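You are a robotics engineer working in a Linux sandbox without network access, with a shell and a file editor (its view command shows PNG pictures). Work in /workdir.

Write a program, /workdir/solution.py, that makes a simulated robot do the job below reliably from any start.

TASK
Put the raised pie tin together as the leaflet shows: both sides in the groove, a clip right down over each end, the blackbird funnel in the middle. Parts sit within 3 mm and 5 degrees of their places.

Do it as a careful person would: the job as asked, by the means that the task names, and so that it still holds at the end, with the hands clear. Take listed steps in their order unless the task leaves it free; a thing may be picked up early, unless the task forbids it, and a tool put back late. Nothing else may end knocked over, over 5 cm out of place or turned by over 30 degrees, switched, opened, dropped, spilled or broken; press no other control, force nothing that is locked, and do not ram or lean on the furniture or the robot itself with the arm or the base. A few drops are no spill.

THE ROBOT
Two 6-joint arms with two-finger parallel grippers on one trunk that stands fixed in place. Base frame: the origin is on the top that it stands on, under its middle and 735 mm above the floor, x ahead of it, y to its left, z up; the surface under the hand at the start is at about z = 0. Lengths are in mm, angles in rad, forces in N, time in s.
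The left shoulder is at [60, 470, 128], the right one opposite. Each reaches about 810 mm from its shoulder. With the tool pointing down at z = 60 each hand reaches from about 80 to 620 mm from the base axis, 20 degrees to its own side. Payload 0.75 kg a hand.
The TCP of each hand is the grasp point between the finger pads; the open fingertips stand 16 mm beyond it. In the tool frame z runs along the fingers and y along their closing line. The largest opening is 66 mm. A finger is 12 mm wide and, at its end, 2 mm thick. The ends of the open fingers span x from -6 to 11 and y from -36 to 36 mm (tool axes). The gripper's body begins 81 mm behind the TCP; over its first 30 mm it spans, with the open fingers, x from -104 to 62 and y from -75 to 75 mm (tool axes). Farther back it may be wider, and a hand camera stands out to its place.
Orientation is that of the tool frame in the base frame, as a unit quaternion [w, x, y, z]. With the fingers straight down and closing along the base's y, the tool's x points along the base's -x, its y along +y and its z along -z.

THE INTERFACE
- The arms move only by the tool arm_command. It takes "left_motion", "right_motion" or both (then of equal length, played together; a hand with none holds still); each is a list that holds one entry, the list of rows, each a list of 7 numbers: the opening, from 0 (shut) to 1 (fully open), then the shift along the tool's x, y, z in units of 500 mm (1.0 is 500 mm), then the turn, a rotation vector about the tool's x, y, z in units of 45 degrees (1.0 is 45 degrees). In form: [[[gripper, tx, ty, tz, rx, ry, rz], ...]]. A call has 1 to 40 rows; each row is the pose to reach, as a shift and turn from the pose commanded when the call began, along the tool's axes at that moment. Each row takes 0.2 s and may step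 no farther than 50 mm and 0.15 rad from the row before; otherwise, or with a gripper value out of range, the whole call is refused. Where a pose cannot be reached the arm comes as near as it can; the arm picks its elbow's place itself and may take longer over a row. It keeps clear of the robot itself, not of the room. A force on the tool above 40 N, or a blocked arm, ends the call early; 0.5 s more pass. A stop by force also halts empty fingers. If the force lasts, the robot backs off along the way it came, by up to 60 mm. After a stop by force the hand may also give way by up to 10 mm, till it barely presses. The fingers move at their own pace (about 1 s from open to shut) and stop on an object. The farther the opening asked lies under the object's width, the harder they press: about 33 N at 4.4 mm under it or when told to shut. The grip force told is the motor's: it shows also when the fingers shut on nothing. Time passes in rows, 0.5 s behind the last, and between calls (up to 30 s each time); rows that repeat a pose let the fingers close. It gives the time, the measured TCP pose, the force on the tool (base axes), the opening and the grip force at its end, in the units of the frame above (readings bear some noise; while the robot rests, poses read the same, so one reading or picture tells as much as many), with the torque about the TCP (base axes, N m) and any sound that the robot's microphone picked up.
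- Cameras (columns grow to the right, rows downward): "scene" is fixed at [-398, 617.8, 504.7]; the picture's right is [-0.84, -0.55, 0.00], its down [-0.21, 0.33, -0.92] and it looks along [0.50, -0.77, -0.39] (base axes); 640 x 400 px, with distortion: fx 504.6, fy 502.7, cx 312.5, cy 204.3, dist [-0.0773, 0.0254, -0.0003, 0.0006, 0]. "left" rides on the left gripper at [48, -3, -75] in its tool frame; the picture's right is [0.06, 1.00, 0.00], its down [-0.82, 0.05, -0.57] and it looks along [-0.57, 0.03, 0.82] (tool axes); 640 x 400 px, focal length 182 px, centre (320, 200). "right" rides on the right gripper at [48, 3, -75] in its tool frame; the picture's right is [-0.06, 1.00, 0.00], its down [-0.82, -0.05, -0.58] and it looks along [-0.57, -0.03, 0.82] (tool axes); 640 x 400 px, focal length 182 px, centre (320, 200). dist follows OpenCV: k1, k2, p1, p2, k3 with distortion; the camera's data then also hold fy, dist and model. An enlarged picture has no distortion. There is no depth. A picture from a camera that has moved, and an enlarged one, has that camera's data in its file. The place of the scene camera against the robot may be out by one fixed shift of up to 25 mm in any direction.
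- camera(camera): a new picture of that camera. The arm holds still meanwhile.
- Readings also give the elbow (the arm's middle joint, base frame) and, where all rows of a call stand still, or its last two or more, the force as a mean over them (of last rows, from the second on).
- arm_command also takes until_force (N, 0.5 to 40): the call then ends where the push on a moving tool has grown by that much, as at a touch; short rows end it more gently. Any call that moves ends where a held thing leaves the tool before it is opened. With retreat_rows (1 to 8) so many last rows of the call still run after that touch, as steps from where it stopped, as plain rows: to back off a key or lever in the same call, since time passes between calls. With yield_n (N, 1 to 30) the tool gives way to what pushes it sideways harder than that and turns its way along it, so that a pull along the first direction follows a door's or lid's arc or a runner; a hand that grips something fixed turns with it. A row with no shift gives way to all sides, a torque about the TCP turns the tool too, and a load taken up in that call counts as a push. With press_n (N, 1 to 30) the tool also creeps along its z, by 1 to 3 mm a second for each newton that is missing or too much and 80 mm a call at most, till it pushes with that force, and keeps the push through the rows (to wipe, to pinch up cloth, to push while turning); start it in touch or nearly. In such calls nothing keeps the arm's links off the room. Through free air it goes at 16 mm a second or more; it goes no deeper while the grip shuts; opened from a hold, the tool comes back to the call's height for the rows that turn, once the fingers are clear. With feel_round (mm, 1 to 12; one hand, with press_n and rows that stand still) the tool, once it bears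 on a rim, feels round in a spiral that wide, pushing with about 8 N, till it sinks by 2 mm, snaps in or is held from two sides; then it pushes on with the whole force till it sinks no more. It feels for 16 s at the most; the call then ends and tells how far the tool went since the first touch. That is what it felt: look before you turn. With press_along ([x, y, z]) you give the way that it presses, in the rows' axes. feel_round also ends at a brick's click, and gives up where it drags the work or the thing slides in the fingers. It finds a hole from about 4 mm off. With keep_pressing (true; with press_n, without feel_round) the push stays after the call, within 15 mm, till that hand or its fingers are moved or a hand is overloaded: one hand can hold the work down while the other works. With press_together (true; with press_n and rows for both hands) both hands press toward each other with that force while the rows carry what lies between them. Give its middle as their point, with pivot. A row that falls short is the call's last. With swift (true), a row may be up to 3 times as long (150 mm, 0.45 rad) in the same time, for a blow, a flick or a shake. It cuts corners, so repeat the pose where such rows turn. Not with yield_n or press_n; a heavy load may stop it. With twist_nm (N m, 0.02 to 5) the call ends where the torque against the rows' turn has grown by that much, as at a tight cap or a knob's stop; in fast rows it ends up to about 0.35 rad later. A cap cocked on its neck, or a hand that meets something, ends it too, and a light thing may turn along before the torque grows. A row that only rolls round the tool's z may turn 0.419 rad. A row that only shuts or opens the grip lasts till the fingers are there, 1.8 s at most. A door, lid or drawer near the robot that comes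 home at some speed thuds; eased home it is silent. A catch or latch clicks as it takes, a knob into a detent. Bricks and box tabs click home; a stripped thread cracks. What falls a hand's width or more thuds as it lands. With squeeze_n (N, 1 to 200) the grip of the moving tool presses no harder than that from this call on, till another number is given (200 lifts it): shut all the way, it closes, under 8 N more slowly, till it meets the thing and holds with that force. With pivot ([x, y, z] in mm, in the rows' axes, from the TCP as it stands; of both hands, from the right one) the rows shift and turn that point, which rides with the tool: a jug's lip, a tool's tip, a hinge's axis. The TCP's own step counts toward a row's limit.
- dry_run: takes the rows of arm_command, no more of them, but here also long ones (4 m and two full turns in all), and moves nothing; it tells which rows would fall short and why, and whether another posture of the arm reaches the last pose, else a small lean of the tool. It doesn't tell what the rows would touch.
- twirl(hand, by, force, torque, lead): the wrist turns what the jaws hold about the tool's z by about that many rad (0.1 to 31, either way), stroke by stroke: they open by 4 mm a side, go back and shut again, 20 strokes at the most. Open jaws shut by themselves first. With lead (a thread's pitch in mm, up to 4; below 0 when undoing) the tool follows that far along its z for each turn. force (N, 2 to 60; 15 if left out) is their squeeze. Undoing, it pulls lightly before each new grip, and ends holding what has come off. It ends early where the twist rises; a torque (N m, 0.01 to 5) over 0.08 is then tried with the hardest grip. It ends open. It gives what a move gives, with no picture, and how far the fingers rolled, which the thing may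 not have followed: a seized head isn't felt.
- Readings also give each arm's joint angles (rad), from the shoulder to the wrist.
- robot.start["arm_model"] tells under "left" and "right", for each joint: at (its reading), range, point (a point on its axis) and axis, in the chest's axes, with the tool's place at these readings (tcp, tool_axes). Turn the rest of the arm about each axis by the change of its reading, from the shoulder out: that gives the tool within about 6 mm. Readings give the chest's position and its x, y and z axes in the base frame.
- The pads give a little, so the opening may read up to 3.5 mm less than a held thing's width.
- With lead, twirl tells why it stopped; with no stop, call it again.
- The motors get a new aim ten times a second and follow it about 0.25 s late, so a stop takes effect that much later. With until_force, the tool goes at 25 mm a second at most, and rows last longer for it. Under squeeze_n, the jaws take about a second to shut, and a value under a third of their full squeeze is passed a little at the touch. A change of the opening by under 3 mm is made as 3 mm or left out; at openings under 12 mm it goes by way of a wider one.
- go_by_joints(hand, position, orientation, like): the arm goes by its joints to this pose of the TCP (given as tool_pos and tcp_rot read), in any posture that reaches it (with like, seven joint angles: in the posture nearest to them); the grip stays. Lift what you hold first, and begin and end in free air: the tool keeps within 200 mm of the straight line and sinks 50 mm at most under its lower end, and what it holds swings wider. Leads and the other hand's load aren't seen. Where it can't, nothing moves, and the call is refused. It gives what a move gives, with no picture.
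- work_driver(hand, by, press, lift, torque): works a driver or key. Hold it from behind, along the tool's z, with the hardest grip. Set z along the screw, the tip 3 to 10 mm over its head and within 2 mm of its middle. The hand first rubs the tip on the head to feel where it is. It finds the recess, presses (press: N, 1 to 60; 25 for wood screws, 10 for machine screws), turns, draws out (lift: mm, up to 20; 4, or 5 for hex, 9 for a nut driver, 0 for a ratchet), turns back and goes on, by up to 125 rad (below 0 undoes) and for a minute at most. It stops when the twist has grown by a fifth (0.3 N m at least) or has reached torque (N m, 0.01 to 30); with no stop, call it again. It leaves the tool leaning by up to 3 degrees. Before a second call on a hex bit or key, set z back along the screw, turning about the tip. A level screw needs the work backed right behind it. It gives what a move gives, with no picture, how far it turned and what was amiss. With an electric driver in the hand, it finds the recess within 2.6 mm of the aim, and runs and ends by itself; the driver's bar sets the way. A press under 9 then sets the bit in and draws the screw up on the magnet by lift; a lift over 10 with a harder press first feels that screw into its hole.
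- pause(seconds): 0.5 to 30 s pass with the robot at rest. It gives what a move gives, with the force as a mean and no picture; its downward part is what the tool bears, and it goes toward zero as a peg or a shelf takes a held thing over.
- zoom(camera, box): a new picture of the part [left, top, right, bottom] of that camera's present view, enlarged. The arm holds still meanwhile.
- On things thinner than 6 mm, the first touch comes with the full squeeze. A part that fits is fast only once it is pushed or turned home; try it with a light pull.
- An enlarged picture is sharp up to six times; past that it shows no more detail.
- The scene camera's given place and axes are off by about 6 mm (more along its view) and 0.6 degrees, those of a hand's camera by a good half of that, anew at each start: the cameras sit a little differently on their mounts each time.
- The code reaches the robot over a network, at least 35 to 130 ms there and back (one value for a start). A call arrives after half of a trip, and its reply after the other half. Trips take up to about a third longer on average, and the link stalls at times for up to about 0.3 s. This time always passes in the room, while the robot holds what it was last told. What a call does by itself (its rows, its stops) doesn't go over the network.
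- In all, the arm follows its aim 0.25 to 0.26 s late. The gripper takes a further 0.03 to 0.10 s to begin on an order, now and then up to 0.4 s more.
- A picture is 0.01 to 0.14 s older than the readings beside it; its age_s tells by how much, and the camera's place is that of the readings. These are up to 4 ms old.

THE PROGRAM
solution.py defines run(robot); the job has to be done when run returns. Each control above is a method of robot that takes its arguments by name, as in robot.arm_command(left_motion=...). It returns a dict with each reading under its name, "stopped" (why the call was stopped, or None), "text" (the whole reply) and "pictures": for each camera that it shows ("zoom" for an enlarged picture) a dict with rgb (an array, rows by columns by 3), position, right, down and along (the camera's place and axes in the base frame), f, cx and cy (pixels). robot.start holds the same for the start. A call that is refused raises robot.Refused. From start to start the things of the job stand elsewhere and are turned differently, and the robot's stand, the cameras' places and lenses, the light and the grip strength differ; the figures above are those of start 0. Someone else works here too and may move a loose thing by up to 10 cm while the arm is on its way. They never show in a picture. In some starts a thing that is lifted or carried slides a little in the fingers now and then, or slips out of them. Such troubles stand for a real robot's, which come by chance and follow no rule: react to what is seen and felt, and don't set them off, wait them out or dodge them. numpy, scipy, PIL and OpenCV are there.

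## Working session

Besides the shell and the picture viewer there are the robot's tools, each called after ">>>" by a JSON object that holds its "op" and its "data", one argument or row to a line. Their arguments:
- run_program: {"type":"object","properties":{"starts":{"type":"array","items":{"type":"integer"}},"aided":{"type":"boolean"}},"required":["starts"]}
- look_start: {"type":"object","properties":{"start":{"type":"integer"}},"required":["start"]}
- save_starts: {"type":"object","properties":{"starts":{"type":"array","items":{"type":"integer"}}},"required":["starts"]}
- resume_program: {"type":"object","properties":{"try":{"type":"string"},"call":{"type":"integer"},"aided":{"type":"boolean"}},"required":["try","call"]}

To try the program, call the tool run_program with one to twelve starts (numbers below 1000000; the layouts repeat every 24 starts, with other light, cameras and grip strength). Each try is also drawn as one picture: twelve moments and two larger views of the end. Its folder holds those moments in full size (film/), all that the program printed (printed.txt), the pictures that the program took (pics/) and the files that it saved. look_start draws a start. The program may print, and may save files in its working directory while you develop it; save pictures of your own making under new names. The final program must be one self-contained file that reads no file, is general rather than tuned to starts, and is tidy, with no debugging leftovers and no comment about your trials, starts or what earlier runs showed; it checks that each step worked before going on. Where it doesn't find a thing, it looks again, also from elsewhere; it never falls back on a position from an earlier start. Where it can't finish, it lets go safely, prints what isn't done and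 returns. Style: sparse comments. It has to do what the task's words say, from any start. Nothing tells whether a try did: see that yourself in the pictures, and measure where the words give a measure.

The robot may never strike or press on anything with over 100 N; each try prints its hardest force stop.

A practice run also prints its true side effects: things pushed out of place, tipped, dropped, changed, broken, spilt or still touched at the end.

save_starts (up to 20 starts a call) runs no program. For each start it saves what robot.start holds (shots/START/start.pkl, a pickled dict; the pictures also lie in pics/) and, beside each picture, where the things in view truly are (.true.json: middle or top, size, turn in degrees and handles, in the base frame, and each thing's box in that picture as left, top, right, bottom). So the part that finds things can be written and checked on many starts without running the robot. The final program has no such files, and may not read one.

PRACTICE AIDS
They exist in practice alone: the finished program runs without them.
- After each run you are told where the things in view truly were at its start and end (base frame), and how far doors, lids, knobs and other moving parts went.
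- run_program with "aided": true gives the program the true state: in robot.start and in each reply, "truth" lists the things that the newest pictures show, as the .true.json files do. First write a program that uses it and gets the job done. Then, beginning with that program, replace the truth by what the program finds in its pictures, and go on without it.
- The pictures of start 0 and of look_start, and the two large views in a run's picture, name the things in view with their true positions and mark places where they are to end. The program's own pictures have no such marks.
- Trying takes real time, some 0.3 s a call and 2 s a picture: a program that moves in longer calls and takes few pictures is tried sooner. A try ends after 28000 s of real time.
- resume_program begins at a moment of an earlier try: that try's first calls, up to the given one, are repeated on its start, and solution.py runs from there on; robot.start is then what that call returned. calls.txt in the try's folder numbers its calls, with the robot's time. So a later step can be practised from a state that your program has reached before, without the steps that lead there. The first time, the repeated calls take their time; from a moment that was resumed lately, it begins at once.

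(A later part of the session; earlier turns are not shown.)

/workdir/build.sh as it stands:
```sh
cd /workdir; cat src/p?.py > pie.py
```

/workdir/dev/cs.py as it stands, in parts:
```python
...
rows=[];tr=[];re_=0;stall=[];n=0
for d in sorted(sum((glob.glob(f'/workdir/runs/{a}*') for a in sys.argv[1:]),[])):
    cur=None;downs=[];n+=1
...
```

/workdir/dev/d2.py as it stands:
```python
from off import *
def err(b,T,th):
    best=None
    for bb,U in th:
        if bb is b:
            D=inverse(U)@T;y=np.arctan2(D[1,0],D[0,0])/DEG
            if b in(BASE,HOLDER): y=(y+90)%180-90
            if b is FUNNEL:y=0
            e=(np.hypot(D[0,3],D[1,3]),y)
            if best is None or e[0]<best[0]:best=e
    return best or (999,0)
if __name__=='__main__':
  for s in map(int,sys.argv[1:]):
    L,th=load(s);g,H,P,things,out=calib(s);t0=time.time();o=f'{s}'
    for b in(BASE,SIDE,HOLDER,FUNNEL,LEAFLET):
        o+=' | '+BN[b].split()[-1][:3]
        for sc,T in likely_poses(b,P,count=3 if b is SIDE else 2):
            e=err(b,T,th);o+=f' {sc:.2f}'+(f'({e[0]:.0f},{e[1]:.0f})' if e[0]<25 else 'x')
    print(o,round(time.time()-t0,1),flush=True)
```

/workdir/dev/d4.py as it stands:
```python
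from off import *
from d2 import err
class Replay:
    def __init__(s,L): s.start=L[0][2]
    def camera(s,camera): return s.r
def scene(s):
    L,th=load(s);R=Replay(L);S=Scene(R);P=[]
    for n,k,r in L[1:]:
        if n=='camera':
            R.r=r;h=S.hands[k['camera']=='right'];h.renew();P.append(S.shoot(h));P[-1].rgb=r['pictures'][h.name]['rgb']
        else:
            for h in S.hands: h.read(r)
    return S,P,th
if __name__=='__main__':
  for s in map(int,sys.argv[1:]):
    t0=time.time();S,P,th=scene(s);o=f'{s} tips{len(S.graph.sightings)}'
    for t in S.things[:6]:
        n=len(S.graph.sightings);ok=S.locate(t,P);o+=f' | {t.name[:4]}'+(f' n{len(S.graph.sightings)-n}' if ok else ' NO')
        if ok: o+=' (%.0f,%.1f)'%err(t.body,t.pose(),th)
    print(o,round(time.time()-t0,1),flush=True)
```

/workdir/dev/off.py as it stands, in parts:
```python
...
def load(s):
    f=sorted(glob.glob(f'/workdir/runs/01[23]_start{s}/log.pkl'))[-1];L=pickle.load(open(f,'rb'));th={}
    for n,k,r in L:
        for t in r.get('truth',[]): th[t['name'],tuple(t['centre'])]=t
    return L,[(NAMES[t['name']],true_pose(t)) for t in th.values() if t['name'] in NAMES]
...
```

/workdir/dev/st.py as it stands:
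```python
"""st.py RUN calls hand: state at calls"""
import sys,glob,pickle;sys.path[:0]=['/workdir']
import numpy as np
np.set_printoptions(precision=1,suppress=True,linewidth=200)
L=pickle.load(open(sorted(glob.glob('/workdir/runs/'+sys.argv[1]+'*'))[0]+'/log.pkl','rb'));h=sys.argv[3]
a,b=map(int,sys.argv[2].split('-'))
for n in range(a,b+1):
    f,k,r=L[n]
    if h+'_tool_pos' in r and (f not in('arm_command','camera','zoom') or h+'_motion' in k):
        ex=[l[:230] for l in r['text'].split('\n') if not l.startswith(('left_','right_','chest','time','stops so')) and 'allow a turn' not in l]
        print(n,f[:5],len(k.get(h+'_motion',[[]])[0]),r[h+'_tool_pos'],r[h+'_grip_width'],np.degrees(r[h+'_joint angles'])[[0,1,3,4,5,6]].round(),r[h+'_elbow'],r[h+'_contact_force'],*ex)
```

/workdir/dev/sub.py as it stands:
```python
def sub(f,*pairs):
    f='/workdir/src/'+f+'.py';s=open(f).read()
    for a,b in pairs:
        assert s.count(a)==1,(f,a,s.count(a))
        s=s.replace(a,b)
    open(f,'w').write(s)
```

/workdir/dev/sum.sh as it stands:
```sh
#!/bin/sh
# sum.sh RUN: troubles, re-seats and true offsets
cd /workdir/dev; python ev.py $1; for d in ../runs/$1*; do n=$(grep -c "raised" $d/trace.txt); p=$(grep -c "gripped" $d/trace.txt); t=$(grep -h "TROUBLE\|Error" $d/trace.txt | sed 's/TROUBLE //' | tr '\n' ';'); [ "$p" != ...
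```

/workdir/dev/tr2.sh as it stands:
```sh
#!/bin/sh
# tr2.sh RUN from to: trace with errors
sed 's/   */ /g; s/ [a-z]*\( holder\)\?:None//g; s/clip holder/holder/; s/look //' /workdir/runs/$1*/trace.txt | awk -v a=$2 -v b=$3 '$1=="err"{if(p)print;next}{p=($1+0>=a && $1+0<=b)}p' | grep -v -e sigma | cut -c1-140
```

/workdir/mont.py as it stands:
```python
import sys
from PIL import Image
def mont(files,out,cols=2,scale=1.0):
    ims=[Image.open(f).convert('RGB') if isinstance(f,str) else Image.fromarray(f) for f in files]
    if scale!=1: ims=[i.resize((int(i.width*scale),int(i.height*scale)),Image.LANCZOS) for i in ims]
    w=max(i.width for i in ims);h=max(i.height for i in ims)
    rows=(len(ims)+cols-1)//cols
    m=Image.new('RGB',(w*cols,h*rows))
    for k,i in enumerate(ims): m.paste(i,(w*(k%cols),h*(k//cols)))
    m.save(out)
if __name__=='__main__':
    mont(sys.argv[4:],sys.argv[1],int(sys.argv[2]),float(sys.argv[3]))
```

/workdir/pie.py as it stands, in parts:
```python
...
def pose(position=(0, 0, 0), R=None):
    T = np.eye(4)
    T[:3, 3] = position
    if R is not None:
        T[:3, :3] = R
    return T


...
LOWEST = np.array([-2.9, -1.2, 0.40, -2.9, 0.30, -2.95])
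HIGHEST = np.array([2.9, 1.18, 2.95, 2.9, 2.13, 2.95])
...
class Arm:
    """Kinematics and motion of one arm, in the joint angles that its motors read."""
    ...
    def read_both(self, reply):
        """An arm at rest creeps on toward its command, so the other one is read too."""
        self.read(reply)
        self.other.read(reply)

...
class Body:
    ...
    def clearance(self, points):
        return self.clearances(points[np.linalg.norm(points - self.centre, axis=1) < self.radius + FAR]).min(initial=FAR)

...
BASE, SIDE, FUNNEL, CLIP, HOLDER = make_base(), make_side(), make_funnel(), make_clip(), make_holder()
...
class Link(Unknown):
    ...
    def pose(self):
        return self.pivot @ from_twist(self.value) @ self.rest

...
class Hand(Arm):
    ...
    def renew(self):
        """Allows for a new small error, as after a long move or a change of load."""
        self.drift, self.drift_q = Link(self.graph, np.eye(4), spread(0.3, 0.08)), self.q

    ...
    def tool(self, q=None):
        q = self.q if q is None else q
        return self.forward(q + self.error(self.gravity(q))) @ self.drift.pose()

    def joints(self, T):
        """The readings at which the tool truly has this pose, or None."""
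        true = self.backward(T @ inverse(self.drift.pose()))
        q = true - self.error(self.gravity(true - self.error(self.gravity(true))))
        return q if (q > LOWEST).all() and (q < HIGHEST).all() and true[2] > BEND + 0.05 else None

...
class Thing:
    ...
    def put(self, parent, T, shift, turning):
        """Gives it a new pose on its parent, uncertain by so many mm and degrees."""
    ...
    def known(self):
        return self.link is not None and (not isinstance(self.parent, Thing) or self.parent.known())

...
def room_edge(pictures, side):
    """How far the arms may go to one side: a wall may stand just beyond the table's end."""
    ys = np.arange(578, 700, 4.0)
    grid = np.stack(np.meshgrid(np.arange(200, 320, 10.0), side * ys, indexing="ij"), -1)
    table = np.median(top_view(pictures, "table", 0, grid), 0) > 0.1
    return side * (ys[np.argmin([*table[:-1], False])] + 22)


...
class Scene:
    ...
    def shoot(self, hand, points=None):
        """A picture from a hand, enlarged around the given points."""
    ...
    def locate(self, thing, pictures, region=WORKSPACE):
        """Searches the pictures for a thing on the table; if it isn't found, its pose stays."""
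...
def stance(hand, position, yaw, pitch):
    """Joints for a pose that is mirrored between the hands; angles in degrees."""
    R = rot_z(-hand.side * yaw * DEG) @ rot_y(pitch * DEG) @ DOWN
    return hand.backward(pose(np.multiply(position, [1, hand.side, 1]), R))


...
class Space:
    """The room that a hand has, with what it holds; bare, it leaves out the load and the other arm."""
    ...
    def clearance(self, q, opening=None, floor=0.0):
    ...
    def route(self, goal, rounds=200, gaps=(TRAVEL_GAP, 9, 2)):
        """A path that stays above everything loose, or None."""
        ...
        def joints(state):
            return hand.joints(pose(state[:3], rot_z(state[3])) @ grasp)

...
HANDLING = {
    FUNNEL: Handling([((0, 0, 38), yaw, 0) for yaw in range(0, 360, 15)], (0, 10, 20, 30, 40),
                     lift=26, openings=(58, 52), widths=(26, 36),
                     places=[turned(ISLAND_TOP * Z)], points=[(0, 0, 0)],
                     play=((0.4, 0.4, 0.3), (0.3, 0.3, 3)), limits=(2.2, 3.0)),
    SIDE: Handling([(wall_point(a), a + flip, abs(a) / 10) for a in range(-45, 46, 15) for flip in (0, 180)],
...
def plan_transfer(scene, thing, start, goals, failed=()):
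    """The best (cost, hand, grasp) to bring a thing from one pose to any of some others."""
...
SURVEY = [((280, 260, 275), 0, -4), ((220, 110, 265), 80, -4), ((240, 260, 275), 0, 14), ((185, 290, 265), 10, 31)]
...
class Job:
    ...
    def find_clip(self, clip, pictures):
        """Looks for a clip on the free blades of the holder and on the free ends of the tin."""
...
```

>>> {"op": "run_program", "data": {
  "starts": [400,401,402,403,404,405,406,407,408,409,410,303],
  "aided": true
}}

```text
start 400: the program ran to its end; ended at 583 s after 283 calls; force stops 0; side effects: none; picture: runs/029_start400/film.png
truly, at the start (base frame, mm): pie tin base middle [191.0, -46.0, 9.0], turned 100.0 degrees; fluted tin side middle [234.0, 306.0, 38.0], turned 101.0 degrees; fluted tin side middle [235.0, -363.0, 38.0], turned 163.0 degrees; copper clip middle [30.0, -221.0, 50.0], turned -79.0 degrees; copper clip middle [42.0, -280.0, 50.0], turned -79.0 degrees; blackbird pie funnel middle [-20.0, 177.0, 46.0], turned -146.0 degrees; leaflet middle [435.0, 14.0, 133.0], turned -81.0 degrees; clip holder middle [36.0, -251.0, 33.0], turned -79.0 degrees
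truly, at the end (base frame, mm): pie tin base middle [191.0, -45.0, 9.0], turned 100.0 degrees; fluted tin side middle [166.0, -50.0, 42.0], turned 100.0 degrees; fluted tin side middle [215.0, -41.0, 42.0], turned -80.0 degrees; copper clip middle [176.0, 43.0, 63.0], turned -80.0 degrees; copper clip middle [206.0, -133.0, 63.0], turned -80.0 degrees; blackbird pie funnel middle [191.0, -46.0, 57.0], turned -80.0 degrees; clip holder middle [36.0, -251.0, 33.0], turned -79.0 degrees

start 401: the program ran to its end; ended at 643 s after 314 calls; force stops 0; side effects: none; picture: runs/029_start401/film.png
truly, at the start (base frame, mm): pie tin base middle [253.0, 63.0, 9.0], turned 88.0 degrees; fluted tin side middle [333.0, 355.0, 38.0], turned 47.0 degrees; fluted tin side middle [283.0, -280.0, 38.0], turned -100.0 degrees; copper clip middle [124.0, -118.0, 50.0], turned -64.0 degrees; copper clip middle [150.0, -172.0, 50.0], turned -64.0 degrees; blackbird pie funnel middle [158.0, 238.0, 46.0], turned 21.0 degrees; leaflet middle [495.0, -67.0, 133.0], turned -103.0 degrees; clip holder middle [137.0, -145.0, 33.0], turned -64.0 degrees
truly, at the end (base frame, mm): pie tin base middle [253.0, 63.0, 9.0], turned 88.0 degrees; fluted tin side middle [229.0, 63.0, 42.0], turned 88.0 degrees; fluted tin side middle [278.0, 62.0, 42.0], turned -92.0 degrees; copper clip middle [256.0, 151.0, 63.0], turned 88.0 degrees; copper clip middle [250.0, -26.0, 63.0], turned -92.0 degrees; blackbird pie funnel middle [253.0, 62.0, 57.0], turned 87.0 degrees; clip holder middle [137.0, -145.0, 33.0], turned -65.0 degrees
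the second side: the side isn't where it was

start 402: the program ran to its end; ended at 1413 s after 557 calls; force stops 0; side effects: none; picture: runs/029_start402/film.png
truly, at the start (base frame, mm): pie tin base middle [189.0, -15.0, 9.0], turned -102.0 degrees; fluted tin side middle [275.0, 274.0, 38.0], turned -106.0 degrees; fluted tin side middle [260.0, -335.0, 38.0], turned 110.0 degrees; copper clip middle [43.0, -165.0, 50.0], turned -77.0 degrees; copper clip middle [57.0, -224.0, 50.0], turned -77.0 degrees; blackbird pie funnel middle [96.0, 243.0, 46.0], turned -141.0 degrees; leaflet middle [500.0, 66.0, 133.0], turned -102.0 degrees; clip holder middle [50.0, -194.0, 33.0], turned -77.0 degrees
truly, at the end (base frame, mm): pie tin base middle [190.0, -14.0, 9.0], turned -102.0 degrees; fluted tin side middle [166.0, -9.0, 42.0], turned 77.0 degrees; fluted tin side middle [214.0, -20.0, 42.0], turned -103.0 degrees; copper clip middle [171.0, -102.0, 63.0], turned -103.0 degrees; copper clip middle [55.0, -237.0, 17.0], turned 96.0 degrees; blackbird pie funnel middle [190.0, -14.0, 57.0], turned 78.0 degrees; clip holder middle [47.0, -196.0, 33.0], turned -79.0 degrees
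the second clip: the clip slipped out
the second clip: can't find the clip
the second clip: can't find the clip
the second clip: can't find the clip
the second clip: can't find the clip
the second clip: can't find the clip
the second clip: the clip isn't where it was
Not done: the second clip

start 403: the program ran to its end; ended at 570 s after 289 calls; force stops 0; side effects: none; picture: runs/029_start403/film.png
truly, at the start (base frame, mm): pie tin base middle [188.0, 49.0, 9.0], turned 15.0 degrees; fluted tin side middle [272.0, 196.0, 38.0], turned 7.0 degrees; fluted tin side middle [242.0, -255.0, 38.0], turned 111.0 degrees; copper clip middle [46.0, -132.0, 50.0], turned -87.0 degrees; copper clip middle [49.0, -192.0, 50.0], turned -87.0 degrees; blackbird pie funnel middle [50.0, 177.0, 46.0], turned -157.0 degrees; clip holder middle [47.0, -162.0, 33.0], turned -87.0 degrees
truly, at the end (base frame, mm): pie tin base middle [188.0, 49.0, 9.0], turned 15.0 degrees; fluted tin side middle [182.0, 73.0, 42.0], turned 15.0 degrees; fluted tin side middle [194.0, 25.0, 42.0], turned -165.0 degrees; copper clip middle [274.0, 73.0, 63.0], turned 16.0 degrees; copper clip middle [102.0, 26.0, 63.0], turned -164.0 degrees; blackbird pie funnel middle [187.0, 49.0, 57.0], turned -164.0 degrees; clip holder middle [48.0, -162.0, 33.0], turned -87.0 degrees

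start 404: the program ran to its end; ended at 515 s after 256 calls; force stops 0; side effects: none; picture: runs/029_start404/film.png
truly, at the start (base frame, mm): pie tin base middle [186.0, -6.0, 9.0], turned 49.0 degrees; fluted tin side middle [106.0, 265.0, 38.0], turned 146.0 degrees; fluted tin side middle [290.0, -352.0, 38.0], turned 29.0 degrees; copper clip middle [32.0, -272.0, 50.0], turned -68.0 degrees; copper clip middle [55.0, -328.0, 50.0], turned -68.0 degrees; blackbird pie funnel middle [-5.0, -127.0, 46.0], turned -121.0 degrees; leaflet middle [437.0, -24.0, 133.0], turned -89.0 degrees; clip holder middle [44.0, -300.0, 33.0], turned -68.0 degrees
truly, at the end (base frame, mm): pie tin base middle [187.0, -5.0, 9.0], turned 49.0 degrees; fluted tin side middle [168.0, 11.0, 42.0], turned 49.0 degrees; fluted tin side middle [205.0, -22.0, 42.0], turned -131.0 degrees; copper clip middle [127.0, -74.0, 63.0], turned -132.0 degrees; copper clip middle [55.0, -328.0, 50.0], turned -68.0 degrees; blackbird pie funnel middle [187.0, -5.0, 57.0], turned -131.0 degrees; clip holder middle [44.0, -300.0, 33.0], turned -68.0 degrees
the funnel: can't find the side
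the first side: the side doesn't go in
the second clip: no hand can move the clip
the second clip: no hand can move the clip
the second clip: no hand can move the clip
the second clip: no hand can move the clip
the second clip: no hand can move the clip
the second clip: no hand can move the clip
the second clip: no hand can move the clip
Not done: the second clip

start 405: the program ran to its end; ended at 640 s after 323 calls; force stops 0; side effects: none; picture: runs/029_start405/film.png
truly, at the start (base frame, mm): pie tin base middle [183.0, -56.0, 9.0], turned -84.0 degrees; fluted tin side middle [196.0, 315.0, 38.0], turned 30.0 degrees; fluted tin side middle [272.0, -340.0, 38.0], turned 92.0 degrees; copper clip middle [9.0, -188.0, 50.0], turned -85.0 degrees; copper clip middle [14.0, -248.0, 50.0], turned -85.0 degrees; blackbird pie funnel middle [120.0, 95.0, 46.0], turned 93.0 degrees
truly, at the end (base frame, mm): pie tin base middle [183.0, -58.0, 9.0], turned -84.0 degrees; fluted tin side middle [158.0, -61.0, 42.0], turned 96.0 degrees; fluted tin side middle [207.0, -55.0, 42.0], turned -84.0 degrees; copper clip middle [192.0, -147.0, 63.0], turned -84.0 degrees; copper clip middle [175.0, 31.0, 63.0], turned -84.0 degrees; blackbird pie funnel middle [183.0, -58.0, 57.0], turned 95.0 degrees; clip holder middle [12.0, -219.0, 33.0], turned -85.0 degrees

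start 406: the program ran to its end; ended at 731 s after 346 calls; force stops 0; side effects: none; picture: runs/029_start406/film.png
truly, at the start (base frame, mm): pie tin base middle [156.0, -37.0, 9.0], turned -77.0 degrees; fluted tin side middle [132.0, 197.0, 38.0], turned -84.0 degrees; fluted tin side middle [263.0, -287.0, 38.0], turned -100.0 degrees; copper clip middle [14.0, -102.0, 50.0], turned -94.0 degrees; copper clip middle [9.0, -162.0, 50.0], turned -94.0 degrees; blackbird pie funnel middle [-22.0, 130.0, 46.0], turned 39.0 degrees; leaflet middle [455.0, 61.0, 133.0], turned -83.0 degrees
truly, at the end (base frame, mm): pie tin base middle [157.0, -37.0, 9.0], turned -77.0 degrees; fluted tin side middle [181.0, -32.0, 42.0], turned -77.0 degrees; fluted tin side middle [133.0, -42.0, 42.0], turned 103.0 degrees; copper clip middle [137.0, 51.0, 63.0], turned -78.0 degrees; copper clip middle [177.0, -124.0, 63.0], turned -77.0 degrees; blackbird pie funnel middle [157.0, -38.0, 57.0], turned 100.0 degrees
the first side: the side isn't where it was
the first side: the side slipped out

start 407: the program ran to its end; ended at 586 s after 301 calls; force stops 0; side effects: none; picture: runs/029_start407/film.png
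truly, at the start (base frame, mm): pie tin base middle [203.0, 114.0, 9.0], turned 69.0 degrees; fluted tin side middle [300.0, 364.0, 38.0], turned -155.0 degrees; fluted tin side middle [260.0, -233.0, 38.0], turned 56.0 degrees; copper clip middle [69.0, -156.0, 50.0], turned -110.0 degrees; copper clip middle [49.0, -212.0, 50.0], turned -110.0 degrees; blackbird pie funnel middle [34.0, 315.0, 46.0], turned 6.0 degrees; leaflet middle [501.0, -12.0, 133.0], turned -80.0 degrees; clip holder middle [59.0, -184.0, 33.0], turned -110.0 degrees
truly, at the end (base frame, mm): pie tin base middle [203.0, 114.0, 9.0], turned 69.0 degrees; fluted tin side middle [180.0, 122.0, 42.0], turned 69.0 degrees; fluted tin side middle [226.0, 105.0, 42.0], turned -111.0 degrees; copper clip middle [235.0, 198.0, 63.0], turned 70.0 degrees; copper clip middle [172.0, 30.0, 63.0], turned -110.0 degrees; blackbird pie funnel middle [203.0, 113.0, 57.0], turned 70.0 degrees; clip holder middle [58.0, -183.0, 33.0], turned -109.0 degrees

start 408: the program ran to its end; ended at 574 s after 290 calls; force stops 0; side effects: none; picture: runs/029_start408/film.png
truly, at the start (base frame, mm): pie tin base middle [195.0, -79.0, 9.0], turned 46.0 degrees; fluted tin side middle [225.0, 254.0, 38.0], turned 112.0 degrees; fluted tin side middle [241.0, -387.0, 38.0], turned 82.0 degrees; copper clip middle [12.0, -254.0, 50.0], turned -85.0 degrees; copper clip middle [16.0, -313.0, 50.0], turned -85.0 degrees; blackbird pie funnel middle [114.0, 181.0, 46.0], turned -60.0 degrees; leaflet middle [487.0, -97.0, 133.0], turned -84.0 degrees; clip holder middle [14.0, -284.0, 33.0], turned -85.0 degrees
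truly, at the end (base frame, mm): pie tin base middle [195.0, -80.0, 9.0], turned 46.0 degrees; fluted tin side middle [176.0, -63.0, 42.0], turned 46.0 degrees; fluted tin side middle [213.0, -96.0, 42.0], turned -134.0 degrees; copper clip middle [132.0, -144.0, 63.0], turned -133.0 degrees; copper clip middle [256.0, -15.0, 63.0], turned -134.0 degrees; blackbird pie funnel middle [195.0, -81.0, 57.0], turned 46.0 degrees; clip holder middle [14.0, -284.0, 33.0], turned -85.0 degrees; leaflet middle [487.0, -97.0, 133.0], turned -84.0 degrees

start 409: the program ran to its end; ended at 607 s after 289 calls; force stops 0; side effects: none; picture: runs/029_start409/film.png
truly, at the start (base frame, mm): pie tin base middle [192.0, -72.0, 9.0], turned -31.0 degrees; fluted tin side middle [122.0, 303.0, 38.0], turned 51.0 degrees; fluted tin side middle [244.0, -339.0, 38.0], turned -55.0 degrees; copper clip middle [92.0, -271.0, 50.0], turned -77.0 degrees; copper clip middle [106.0, -329.0, 50.0], turned -77.0 degrees; blackbird pie funnel middle [22.0, 123.0, 46.0], turned 103.0 degrees; leaflet middle [492.0, 1.0, 133.0], turned -97.0 degrees; clip holder middle [99.0, -300.0, 33.0], turned -77.0 degrees
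truly, at the end (base frame, mm): pie tin base middle [192.0, -72.0, 9.0], turned -31.0 degrees; fluted tin side middle [205.0, -50.0, 42.0], turned -30.0 degrees; fluted tin side middle [180.0, -93.0, 42.0], turned 150.0 degrees; copper clip middle [115.0, -26.0, 63.0], turned -30.0 degrees; copper clip middle [271.0, -117.0, 63.0], turned 149.0 degrees; blackbird pie funnel middle [192.0, -72.0, 57.0], turned 148.0 degrees; clip holder middle [98.0, -300.0, 33.0], turned -77.0 degrees

start 410: the program ran to its end; ended at 648 s after 332 calls; force stops 0; side effects: none; picture: runs/029_start410/film.png
truly, at the start (base frame, mm): pie tin base middle [252.0, -57.0, 9.0], turned -27.0 degrees; fluted tin side middle [182.0, 149.0, 38.0], turned -6.0 degrees; fluted tin side middle [255.0, -292.0, 38.0], turned 35.0 degrees; copper clip middle [75.0, -120.0, 50.0], turned -119.0 degrees; copper clip middle [46.0, -173.0, 50.0], turned -119.0 degrees; blackbird pie funnel middle [47.0, 225.0, 46.0], turned 107.0 degrees; leaflet middle [517.0, -13.0, 133.0], turned -84.0 degrees; clip holder middle [60.0, -147.0, 33.0], turned -119.0 degrees
truly, at the end (base frame, mm): pie tin base middle [252.0, -56.0, 9.0], turned -27.0 degrees; fluted tin side middle [264.0, -34.0, 42.0], turned -28.0 degrees; fluted tin side middle [241.0, -78.0, 42.0], turned 152.0 degrees; copper clip middle [173.0, -14.0, 63.0], turned 153.0 degrees; copper clip middle [332.0, -98.0, 63.0], turned 152.0 degrees; blackbird pie funnel middle [253.0, -56.0, 57.0], turned -27.0 degrees; clip holder middle [60.0, -147.0, 33.0], turned -119.0 degrees

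start 303: the program ran to its end; ended at 609 s after 296 calls; force stops 0; side effects: none; picture: runs/029_start303/film.png
truly, at the start (base frame, mm): pie tin base middle [179.0, 4.0, 9.0], turned 85.0 degrees; fluted tin side middle [339.0, 322.0, 38.0], turned -14.0 degrees; fluted tin side middle [258.0, -249.0, 38.0], turned -97.0 degrees; copper clip middle [95.0, -202.0, 50.0], turned -114.0 degrees; copper clip middle [71.0, -257.0, 50.0], turned -114.0 degrees; blackbird pie funnel middle [173.0, 187.0, 46.0], turned 103.0 degrees; leaflet middle [483.0, -93.0, 133.0], turned -76.0 degrees; clip holder middle [83.0, -229.0, 33.0], turned -114.0 degrees
truly, at the end (base frame, mm): pie tin base middle [179.0, 4.0, 9.0], turned 85.0 degrees; fluted tin side middle [204.0, 2.0, 42.0], turned -95.0 degrees; fluted tin side middle [155.0, 6.0, 42.0], turned 85.0 degrees; copper clip middle [187.0, 94.0, 63.0], turned -95.0 degrees; copper clip middle [171.0, -86.0, 63.0], turned -95.0 degrees; blackbird pie funnel middle [179.0, 4.0, 57.0], turned -94.0 degrees; clip holder middle [84.0, -229.0, 33.0], turned -114.0 degrees; leaflet middle [483.0, -93.0, 133.0], turned -76.0 degrees
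```

```bash
cd /workdir/dev; sh sum.sh 029; python cs.py 029; grep -n "TROUBLE" ../runs/029_start402/trace.txt | head -1; n=$(grep "TROUBLE" ../runs/029_start402/trace.txt | head -1 | awk '{print $1}'); sh tr2.sh 029_start402 $((n-22)) $((n+1))
```

```text
303 C+(0.4,-0.1,0|0,0) C-(-0.4,0.1,0|0,0) F(0.0,0.0,0|1,0) S+(-0.1,-0.4,0|0,0) S-(0.2,-0.6,0|0,0)
400 C+(-0.7,-0.5,0|0,0) C-(0.7,0.5,0|0,0) F(-1.0,0.2,0|0,0) S+(-0.6,1.0,0|0,0) S-(-0.2,0.2,0|0,0)
401 C+(-1.9,0.1,0|0,0) C-(0.9,-0.1,0|0,0) F(-1.0,-0.0,0|-1,0) S+(-0.8,-0.5,0|0,0) S-(-0.1,-0.5,0|0,0)
402 C+(0.0,-0.3,0|-1,0) F(0.0,0.0,0|0,0) S+(0.9,0.2,0|-1,0) S-(0.1,-0.0,0|-1,0)
403 C+(-0.7,0.9,0|1,0) C-(1.0,0.0,0|1,0) F(-1.0,0.3,0|1,0) S+(0.4,0.2,0|0,0) S-(-0.4,-0.2,0|0,0)
404 C-(-1.4,0.0,0|-1,0) F(0.0,0.0,0|0,0) S+(-0.4,0.3,0|0,0) S-(-1.0,-0.2,0|0,0)
405 C+(-0.5,-0.4,0|0,0) C-(0.7,1.3,0|0,0) F(0.0,0.0,0|-1,0) S+(-0.5,-0.3,0|0,0) S-(0.4,-0.7,0|0,0)
406 C+(-0.7,-0.1,0|0,0) C-(-0.2,0.3,0|-1,0) F(1.0,-0.2,0|-3,0) S+(0.5,0.0,0|0,0) S-(-0.5,-0.0,0|0,0)
407 C+(-0.1,0.2,0|1,0) C-(0.5,-1.2,0|1,0) F(-0.9,-0.4,0|1,0) S+(-0.8,-0.2,0|0,0) S-(-0.2,-0.2,0|0,0)
408 C+(-0.9,1.3,0|0,0) C-(0.2,0.9,0|1,0) F(-0.7,-0.7,0|0,0) S+(-1.0,1.0,0|0,0) S-(1.0,0.4,0|0,0)
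409 C+(0.9,2.1,0|0,0) C-(0.3,-0.2,0|1,0) F(0.0,0.0,0|-1,0) S+(-0.2,1.1,0|1,0) S-(0.5,0.3,0|1,0)
410 C+(0.3,-1.1,0|-1,0) C-(0.5,1.6,0|0,0) F(0.9,0.5,0|0,0) S+(0.7,0.6,0|-1,0) S-(0.2,-0.1,0|-1,0)
401: picks 5 reseats 0 115 the side isn't where it was;
402: picks 6 reseats 0 278 the clip slipped out;323 can't find the clip;371 can't find the clip;419 can't find the clip;467 can't find the clip;515 can't find the clip;555 the clip isn't where it was;
404: picks 4 reseats 0  16 can't find the side;122 the side doesn't go in;254 no hand can move the clip;254 no hand can move the clip;254 no hand can move the clip;254 no hand can move the clip;254 no hand can move the clip;254 no hand can move the clip;254 no hand can move the clip;
405: picks 6 reseats 0 
406: picks 6 reseats 0  66 the side isn't where it was;102 the side slipped out;
410: picks 6 reseats 1 
12 runs 1 reseats
mid xy | pressed xy z ry | result xyz ry
mean [ 0.13  0.2   0.27  0.06  0.7  -0.21  0.1  -0.04  0.53 -0.07] 
rms  [0.93 0.61 0.69 0.61 0.79 0.65 0.61 0.53 0.61 0.4 ] 
max  [2.1 1.1 1.5 1.2 1.3 2.5 1.7 1.3 1.  1.7]
corr result x with mid x, pressed x 0.36 0.65
true out,y,z,norm mean [-0.31  0.25  0.    1.  ] std [0.71 0.8  0.   0.55] worst [1.5  1.54 1.65 1.95 2.3 ]
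left at stall/end, steps after, lateral at stall/end, force at stall/end/before
 [1.5  1.46 0.7  0.57 0.62 5.86 7.71 2.11] 
 [ 2.1   2.09  1.9   1.12  1.2   8.37 10.83  2.8 ]
267:278 TROUBLE the clip slipped out
256 pressed 1.7 [ 0.1 -0.3 0.8 -0.2 -0.4 -0.1]
261 right 908 base:True side:True clip:True si5/14s1 si4/15s2 si15/19s2 si10/21s3 cl42/43s1
 err clip[-5.9 0. 0.6 0.3]t0 base[-4.9 0.2 -0.5 -0.7]t0
263 left 734 base:True side:True side:True clip:True si30/45s0 si38/72s2 si49/60s2 cl41/50s1
 err clip[-5.9 -0.2 -0. 0.5]t0 base[-5.2 0. -0.5 -0.7]t0
263 result clip [-0.4 -0.1 -0. 0.2 0.1 0.2]
263 clip right [ 2. 0. 67.] -16 base
266 reviewed cl51/82s2 cl49/83s1 cl75/76s2
267 right 824 holder:True clip:True cl59/59s3 cl74/74s2
 err clip[-5.3 1.2 -0.2 -1.1]t0 holder[-5.1 0.5 0. -1. ]t0
271 right 696 clip:True cl78/78s1
 err clip[-5.3 1.2 -0.3 -1. ]t0
273 right 559 clip:True cl77/78s1
 err clip[-5.3 1.2 -0.4 -1. ]t0
274 settle 1 [[0.0, -0.4, -0.2]]
275 gripped 15.0 [-0.5 -0.1 -0.2 0. 0. 0. ]
278 TROUBLE the clip slipped out
```

```bash
cd /workdir/dev; sh tr2.sh 029_start404 0 999 | grep -v " down \|settle\|^ err\|^[0-9]* left \|^[0-9]* right " | cut -c1-150 | head -50
```

```text
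 6 searched [-600. 600.] 3 [('base', True), ('holder', True), ('side', True), ('side', False), ('leaflet', True), ('funnel', True), ('clip',
 12 searched [-600. 600.] 3 [('side', False)]
 16 searched [-600. 600.] 2 [('side', False)]
 16 TROUBLE can't find the side
 22 searched [-600. 600.] 3 [('side', False)]
 28 searched [-600. 600.] 3 [('side', False)]
 38 searched [-600. 600.] 5 [('side', True)] si68/71s1 si24/24s1 si88/109s2 si24/24s1 si88/109s2 si24/24s1
 38 funnel right [ 0. 0. 38.] 10 base
 41 reviewed cl47/70s1 cl47/70s1 cl64/75s2 cl40/58s2 cl64/78s1
 42 funnel right [ 0. 0. 38.] 10 base fu69/88s1 fu69/88s1
 44 reviewed si20/22s3 fu53/88s1 fu52/87s1
 45 right 1008 funnel:True fu75/87s1
 49 right 825 funnel:True fu73/87s1
 51 right 593 funnel:True fu94/114s3
 53 right 356 funnel:True fu98/145s3 fu99/145s2
 55 gripped 31.7 [ 0.3 0.7 0.8 -0. -0. -0. ]
 57 right 313 funnel:True fu103/134s1 fu105/142s0
 57 lifted 31.7 [-1.1 0.1 -1.7 0.5 -0.3 -0.1]
 57 deliver base [ 0. 0. 11.]
 62 right 182 base:True funnel:True fu90/139s1 fu102/140s0
 64 left 572 base:True funnel:True fu60/87s1 fu63/90s0
 64 staged 31.7 [ 0.2 0. 0.2 -0.1 0.6 -0. ]
 66 right 182 base:True funnel:True fu91/139s0 fu92/136s0
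 68 left 648 base:True funnel:True fu67/88s1 fu67/90s0
 74 pressed 0.1 [ 0.2 0.2 -0.1 -0.1 0.1 0.2]
 79 right 919 funnel:True fu70/84s1
 80 right 338 base:True funnel:True fu59/85s1 fu58/84s1
 80 result funnel [ 0.1 -0. 0. 0.1 0.2 0.3]
 80 side right [ 0. 48. 72.] 8 base
 84 reviewed si73/80s1 fu15/20s2 fu15/22s2
 85 right 267 side:True si70/81s1
 89 right 239 side:True si48/51s0
 91 right 182 side:True si46/48s0
 93 gripped 2.5 [-0.3 0.2 0.3 -0. 0. 0. ]
 95 right 182 side:True si19/20s3
 95 lifted 2.5 [ 3.1 0.2 0.2 -0.4 -0.2 3.1]
 95 deliver base [0. 0. 4.]
106 staged 2.2 [-1.9 -0.3 0.3 -0.9 -0.6 1. ]
122 pressed 5.4 [-1.4 0.5 5.3 0.2 0.9 -0.3]
122 TROUBLE the side doesn't go in
123 deliver base [0. 0. 4.]
130 staged 2.2 [-0.4 0. -0.3 -0.2 0.6 -0. ]
143 pressed 0.2 [-0.1 0.6 -0.3 -0. 0.1 0.1]
148 result side [ 0.2 0.2 0.1 -0.1 -0.1 -0.1]
148 side left [ 0. 48. 72.] 16 base
152 reviewed si49/54s1 si87/90s2
161 gripped 2.2 [ 0.1 -0.8 -0.1 -0. -0. 0. ]
163 lifted 2.2 [ 3.7 -0.4 0.8 -0.5 1.3 -2.7]
163 deliver base [0. 0. 4.]
172 staged 2.2 [ -1.3 0.3 -12. 1.4 -0.9 -2.6]
```

```bash
cd /workdir/dev; cat rp.py; sh tr2.sh 029_start404 172 999 | grep -v " down \|settle\|^ err\|^[0-9]* left \|^[0-9]* right " | cut -c1-150 | head -12; python - <<'EOF'
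import pickle
L=pickle.load(open('/workdir/runs/029_start404/log.pkl','rb'))
for i,(n,k,r) in enumerate(L[:40]):
    if 'left_tool_pos' in r: print(i,[x[0] for x in k if 'motion' in x],[round(v) for v in r['left_tool_pos']],[round(v) for v in r['right_tool_pos']],r.get('stopped') or '',end='; ')
EOF
grep -h "clip \(left\|right\)" ../runs/028_start{212,308}/trace.txt
```

```text
"""rp.py RUN last: loose replay of logged replies through the present code; trace in /tmp/rp/"""
import sys,os,glob,pickle;sys.path[:0]=['/workdir/dev','/workdir']
os.environ['OPENBLAS_NUM_THREADS']='1'
d=sorted(glob.glob('/workdir/runs/'+sys.argv[1]))[-1];L=pickle.load(open(d+'/log.pkl','rb'));last=int(sys.argv[2])
os.makedirs('/workdir/runs/rp',exist_ok=True);os.chdir('/workdir/runs/rp')
import devrun
PIC=('camera','zoom')
class R:
    Refused=KeyError
    def __init__(s): s.start=L[0][2];s.k=0;s.prev=L[0][2]
    def __getattr__(s,n):
        def f(**k):
            if s.k>=last: raise StopIteration
            if n in PIC:
                while not(L[s.k+1][0] in PIC and L[s.k+1][1]['camera']==k['camera']):
                    s.k+=1
                    if L[s.k][0] not in PIC: print('skipped',s.k)
                s.k+=1;p=list(L[s.k][2]['pictures'].values())[0]
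                return dict(L[s.k][2],pictures={'zoom':p,k['camera']:p})
            if L[s.k+1][0] not in PIC: s.k+=1;s.prev=L[s.k][2]
            return s.prev
        return f
devrun.run(R())
172 staged 2.2 [ -1.3 0.3 -12. 1.4 -0.9 -2.6]
183 pressed 0.1 [-0. 0.4 0.1 -0.3 -0.3 -0.1]
190 result side [ 0.1 -0.3 0. -0.1 -0.1 0.1]
190 clip right [ 4. 0. 65.] 16 base
193 reviewed cl42/74s3 cl42/74s1 cl25/29s4 cl70/70s3
202 gripped 14.8 [ 0.1 0.5 -0.8 -0. 0. 0. ]
204 lifted 14.8 [-0.4 -0. 0.4 -0.1 -0.1 -0. ]
204 deliver base [-90. 0. 29.]
211 staged 14.8 [-0.1 -0.1 0.2 0. -0. 0. ]
240 midway [ 0.6 0.8 24.2]
247 pressed 1.4 [-0.6 -0.1 0.6 -0. -0.5 -0.4]
254 result clip [-0.6 -0.5 0.5 1. -1.7 -0.3]
0 [] [287, -12, 207] [310, -442, 307] ; 1 ['r'] [287, -11, 211] [280, -260, 274] ; 3 ['r'] [287, -11, 211] [239, -260, 274] ; 5 ['r'] [287, -11, 211] [186, -290, 266] ; 7 ['r'] [287, -11, 211] [309, -290, 290] ; 9 ['r'] [287, -12, 211] [238, -276, 286] ; 11 ['r'] [287, -12, 211] [211, -265, 266] ; 13 ['r'] [287, -12, 210] [240, -238, 260] ; 15 ['r'] [287, -12, 210] [164, -276, 263] ; 17 ['r'] [287, -12, 209] [280, -260, 276] ; 19 ['r'] [287, -12, 208] [240, -260, 275] ; 21 ['r'] [287, -12, 208] [185, -290, 266] ; 23 ['r'] [287, -13, 208] [296, -299, 261] ; 25 ['r'] [287, -13, 207] [214, -258, 278] ; 27 ['r'] [287, -13, 207] [193, -306, 273] ; 29 ['r'] [287, -12, 207] [239, -216, 266] ; 31 ['l'] [195, 162, 256] [239, -215, 267] ; 33 ['l'] [215, 294, 270] [239, -215, 267] ; 35 ['l'] [178, 250, 243] [239, -215, 267] ; 37 ['r'] [177, 250, 243] [207, -131, 268] ; 39 ['l'] [256, 441, 246] [207, -130, 268] ; 259 clip right [ 3.  0. 66.] 0 base
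320 clip right [-2.  0. 67.] -16 base
163 clip right [ 3.  0. 66.] 0 base
223 clip right [ 4.  0. 66.] 8 base
226 clip right [ 4.  0. 65.] 16 base
297 clip left [-3.  0. 66.] 0 base
```

```bash
cd /workdir/dev; python - <<'EOF'
from off import *
import pie
from d4 import Replay
L=pickle.load(open('/workdir/runs/029_start404/log.pkl','rb'));J=Job(Replay(L));S=J.scene;h=S.hands[0];sp=Space(S,h)
print(np.degrees(h.q),np.degrees(LOWEST),sp.clearance(h.q),sp.clearance(h.q,floor=107))
for pos,yaw,p in SURVEY:
    g=stance(h,pos,yaw,p);print(np.degrees(g),h.joints(h.tool(g)) is not None,sp.clearance(g),sp.route(g,gaps=[18]) is not None)
import glob
q=[]
for f in sorted(glob.glob('/workdir/shots/*/start.pkl')):
    s=pickle.load(open(f,'rb'))
    class R: start=s
    q.append([Arm(R,n).q for n in('left','right')])
print(np.degrees(np.min(q,0)),np.degrees(np.max(q,0)))
EOF
```

```text
[-64.81  49.38  15.14   0.09 116.71 -64.32] [-166.16  -68.75   22.92 -166.16   17.19 -169.02] 30.0 30.0
[-45.54 -11.88  94.16   2.86  94.92 -45.23] True 30.0 False
[-65.53   4.51  77.46  -1.    94.16  14.36] True 30.0 False
[-42.61  -9.01  92.29  -9.85 106.88 -44.63] True 30.0 False
[-41.16 -11.19 100.76 -17.34 116.57 -35.35] True 30.0 False
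[[-64.78 -19.34  16.75  -0.11  85.4  -64.35]
 [ -1.2  -21.58  79.5   -0.18  85.36  -1.25]] [[  0.3   48.73 102.18   0.22 115.95   0.35]
 [ 29.23   0.34 109.67   0.14 111.41  29.  ]]
```

```bash
cd /workdir/dev; python - <<'EOF'
from sub import sub
sub('p7',('''        """A path that stays above everything loose, or None."""
        for least in gaps:
''','''        """A path that stays above everything loose, or None."""
        low, high = np.minimum(LOWEST - 0.05, self.hand.q), np.maximum(HIGHEST + 0.05, self.hand.q)
        for least in gaps:
'''),('q.clip(LOWEST - 0.05, HIGHEST + 0.05)','q.clip(low, high)'))
sub('p8',('''            if scene.base in missing and scene.base.known() and len(pictures) > 6:
                scene.room[:, 1] = room_edge(pictures, -1), room_edge(pictures, 1)
''','''            scene.room[0, 1] = min(scene.room[0, 1], room_edge(pictures, -1))
            scene.room[1, 1] = max(scene.room[1, 1], room_edge(pictures, 1))
'''))
EOF
sh ../build.sh; cat > d27.py <<'EOF'
"""d27.py RUN...: with the first survey's estimate, the cost of every clip -> end transfer, for narrow and measured room"""
from off import *
import pie
from d4 import Replay
from multiprocessing import Pool
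def build(d,upto=18):
    L=pickle.load(open(d+'/log.pkl','rb'));R=Replay(L);J=Job(R);S=J.scene;P=[]
    for n,k,r in L[1:upto]:
        if n=='camera' and len(P)<8: R.r=r;h=S.hands[k['camera']=='right'];h.renew();P.append(S.shoot(h))
        elif n!='zoom' and n!='camera': S.hands[0].read_both(r)
    for t in S.things[:6]: S.locate(t,P)
    for c in S.clips: J.find_clip(c,P)
    return J,S,P,L
def one(d):
    J,S,P,L=build(d);o=d.split('start')[-1]+f' L{int(d.split("start")[-1])%24}'
    for t,pl in zip(S.things[2:4],HANDLING[SIDE].places): t.put(S.base,pl[0],1,1)
    S.funnel.put(S.base,HANDLING[FUNNEL].places[0][0],1,1)
    for room in((-600,600),(room_edge(P,-1),room_edge(P,1))):
        S.room[:,1]=room;o+=f' {int(room[0])}'
        for c in S.clips:
            o+=' ['+' '.join((lambda p:f'{p[0]:.0f}{p[1].name[0]}' if p[1] else '--')(plan_transfer(S,c,c.pose(),[S.base.pose()@T for T in poses])) for poses in HANDLING[CLIP].places)+']'
    return o
if __name__=='__main__':
    with Pool(2) as p: print(*p.map(one,sorted(sum((glob.glob(f'/workdir/runs/{a}*') for a in sys.argv[1:]),[]))),sep='\n')
EOF
python d27.py 028_start308 028_start212 023 024
```

```text
71 L23 -600 [7l 3r] [5l 3r] -600 [7l 3r] [5l 3r]
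72 L0 -600 [4r 3r] [4r 4r] -700 [3r 3r] [4r 3r]
73 L1 -600 [3r 3r] [6r 5r] -696 [3r 3r] [4r 4r]
74 L2 -600 [3r 3r] [3r 3r] -696 [3r 3r] [3r 3r]
75 L3 -600 [2r 5r] [3r 5r] -600 [2r 5r] [3r 5r]
76 L4 -600 [5r 3r] [5r 3r] -600 [5r 3r] [5r 3r]
77 L5 -600 [6r 8r] [6r 6l] -648 [6r 8r] [6r 6l]
78 L6 -600 [3r 3r] [4r 4r] -696 [3r 2r] [3r 3r]
79 L7 -600 [4l 2r] [7l 2r] -600 [4l 2r] [7l 2r]
80 L8 -600 [4l 4l] [4l 4l] -704 [4l 4l] [4l 4l]
81 L9 -600 [3r 3r] [4r 4r] -700 [3r 3r] [3r 3r]
82 L10 -600 [7l 2r] [6r 3r] -600 [7l 2r] [6r 3r]
83 L11 -600 [4r 3r] [4r 3r] -700 [3r 3r] [3r 2r]
84 L12 -600 [3r 5r] [3r 5r] -604 [3r 5r] [3r 5r]
85 L13 -600 [3r 4r] [4r 4r] -700 [2r 3r] [3r 3r]
86 L14 -600 [2r 4r] [3r 4r] -696 [2r 3r] [3r 4r]
87 L15 -600 [2r 7r] [3r 5r] -648 [2r 5r] [3r 5r]
88 L16 -600 [4r 3r] [4r 3r] -652 [3r 3r] [4r 3r]
89 L17 -600 [3r 5l] [3r 4l] -600 [3r 5l] [3r 4l]
90 L18 -600 [5r 2r] [14r 3r] -700 [4r 2r] [4r 2r]
91 L19 -600 [5l 3r] [5r 3r] -600 [5l 3r] [5r 3r]
92 L20 -600 [4r 3r] [7r 7r] -720 [4r 3r] [6r 5r]
93 L21 -600 [4r 2r] [4r 3r] -700 [3r 2r] [3r 3r]
94 L22 -600 [4r 4r] [3r 2r] -652 [4r 4r] [3r 2r]
212 L20 -600 [3r 4r] [8r 8r] -720 [3r 4r] [5r 6r]
308 L20 -600 [3r 4r] [7r 7r] -720 [3r 4r] [5r 6r]
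```

```bash
cd /workdir/dev; cat > d28.py <<'EOF'
"""feasibility of all transfers under other arm errors and small shifts"""
from d27 import *
def two(d):
    J,S,P,L=build(d);S.room[:,1]=min(-600,room_edge(P,-1)),max(600,room_edge(P,1));rng=np.random.default_rng(1);o=f'L{int(d.split("start")[-1])%24}';bad=[];worst=0
    T0={t:t.pose() for t in S.things[:6] if t.known()}
    for k in range(8):
        for h in S.hands: h.errors.value=rng.normal(0,1,12)*[.008,.01,.01,.035,.035,.035,0,.008,.012,.03,.03,.02]
        for t,T in T0.items(): t.put(None,pose(rng.normal(0,3,3)*[1,1,0])@T,1,1)
        def costs(things,body): return np.array([[plan_transfer(S,c,c.pose(),[S.base.pose()@T for T in poses])[0] for poses in HANDLING[body].places] for c in things])
        f=costs([S.funnel],FUNNEL)[0,0];S.funnel.put(S.base,HANDLING[FUNNEL].places[0][0],1,1)
        s=costs(S.things[2:4],SIDE)
        for t,pl in zip(S.things[2:4],HANDLING[SIDE].places): t.put(S.base,pl[0],1,1)
        c=costs(S.clips,CLIP)
        for n,v in(('F',f),('S',min(max(s[0,0],s[1,1]),max(s[0,1],s[1,0]))),('C',min(max(c[0,0],c[1,1]),max(c[0,1],c[1,0])))):
            if v==np.inf: bad.append(n)
            else: worst=max(worst,v)
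    return f'{o} {worst:.0f} {"".join(bad)}'
if __name__=='__main__':
    with Pool(2) as p: print(*p.map(two,sorted(sum((glob.glob(f'/workdir/runs/{a}*') for a in sys.argv[1:]),[]))),sep=' | ')
EOF
time python d28.py 023 024
```

```text
L23 6  | L0 5  | L1 6  | L2 4  | L3 5  | L4 9 S | L5 7  | L6 5  | L7 5  | L8 6  | L9 4  | L10 6  | L11 4  | L12 5  | L13 4  | L14 5  | L15 5  | L16 5  | L17 4  | L18 4  | L19 5  | L20 8 C | L21 5  | L22 4 
real	9m9.203s
user	17m54.206s
sys	0m2.268s
```

```bash
cd /workdir/dev; python st.py 029_start402 275-282 right | cut -c1-150; python - <<'EOF'
import pickle
L=pickle.load(open('/workdir/runs/029_start402/log.pkl','rb'))
for i in range(273,300):
    n,k,r=L[i]
    if i<281: print(i,n,r.get('time_s'),r.get('stopped'),[l[:90] for l in r['text'].splitlines() if 'sound' in l.lower() or 'left the' in l or 'hear' in l])
    for e in r.get('truth',[]):
        if 'clip' in e['name'] and e['centre'][1]<-150 and i in(273,283,285,287,289,291,293): print('  ',i,e['name'],e['centre'],e['yaw'],e['tilt'])
EOF
```

```text
275 arm_c 4 [51.9, -214.7, 82.5] 15.0 [ 90. -23. 144.   3.  42. -20.] [60.1, -530.1, 427.7] [1.0, -1.5, 2.6]
276 arm_c 15 [53.3, -214.8, 148.0] 0.0 [ 90. -29. 134.   2.  57. -19.] [59.9, -563.0, 420.0] [0.5, 0.0, -0.1] stopped in row 15 (right hand): the held
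277 pause 0 [53.3, -214.8, 148.0] 0.0 [ 90. -29. 134.   2.  57. -19.] [59.9, -563.0, 420.0] [-0.3, 1.3, -0.6]
278 go_by 0 [53.3, -214.8, 148.0] 0.0 [ 90. -29. 134.   2.  57. -19.] [59.9, -563.0, 420.0] [0.5, 0.0, -0.2]
279 arm_c 4 [53.3, -214.8, 148.0] 65.9 [ 90. -29. 134.   2.  57. -19.] [59.9, -563.0, 420.0] [-0.2, 1.2, 0.0]
282 arm_c 24 [279.8, -259.7, 273.5] 65.9 [ 46. -12.  94.  -3.  95.  45.] [58.0, -472.1, 433.9] [-3.4, -3.3, -4.3]
273 zoom None None []
   273 copper clip [56.0, -224.0, 50.0] -76.0 0
   273 clip holder [49.0, -194.0, 33.0] -76.0 0
274 arm_command 538.1 None []
275 arm_command 540.0 None []
276 arm_command 543.7 stopped in row 15 (right hand): the held thing left the tool; the commanded pose is now the measured one ['stopped in row 15 (right hand): the held thing left the tool; the commanded pose is now th']
277 pause 544.8 None []
278 go_by_joints 545.7 None []
279 arm_command 547.9 None []
280 arm_command 551.7 None []
   283 copper clip [55.0, -237.0, 17.0] 96.0 90
   283 clip holder [47.0, -196.0, 33.0] -79.0 0
   285 copper clip [55.0, -237.0, 17.0] 96.0 90
   285 clip holder [47.0, -196.0, 33.0] -79.0 0
   287 copper clip [55.0, -237.0, 17.0] 96.0 90
   287 clip holder [47.0, -196.0, 33.0] -79.0 0
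   289 copper clip [55.0, -237.0, 17.0] 96.0 90
   289 clip holder [47.0, -196.0, 33.0] -79.0 0
   291 copper clip [55.0, -237.0, 17.0] 96.0 90
   291 clip holder [47.0, -196.0, 33.0] -79.0 0
   293 copper clip [55.0, -237.0, 17.0] 96.0 90
   293 clip holder [47.0, -196.0, 33.0] -79.0 0
```

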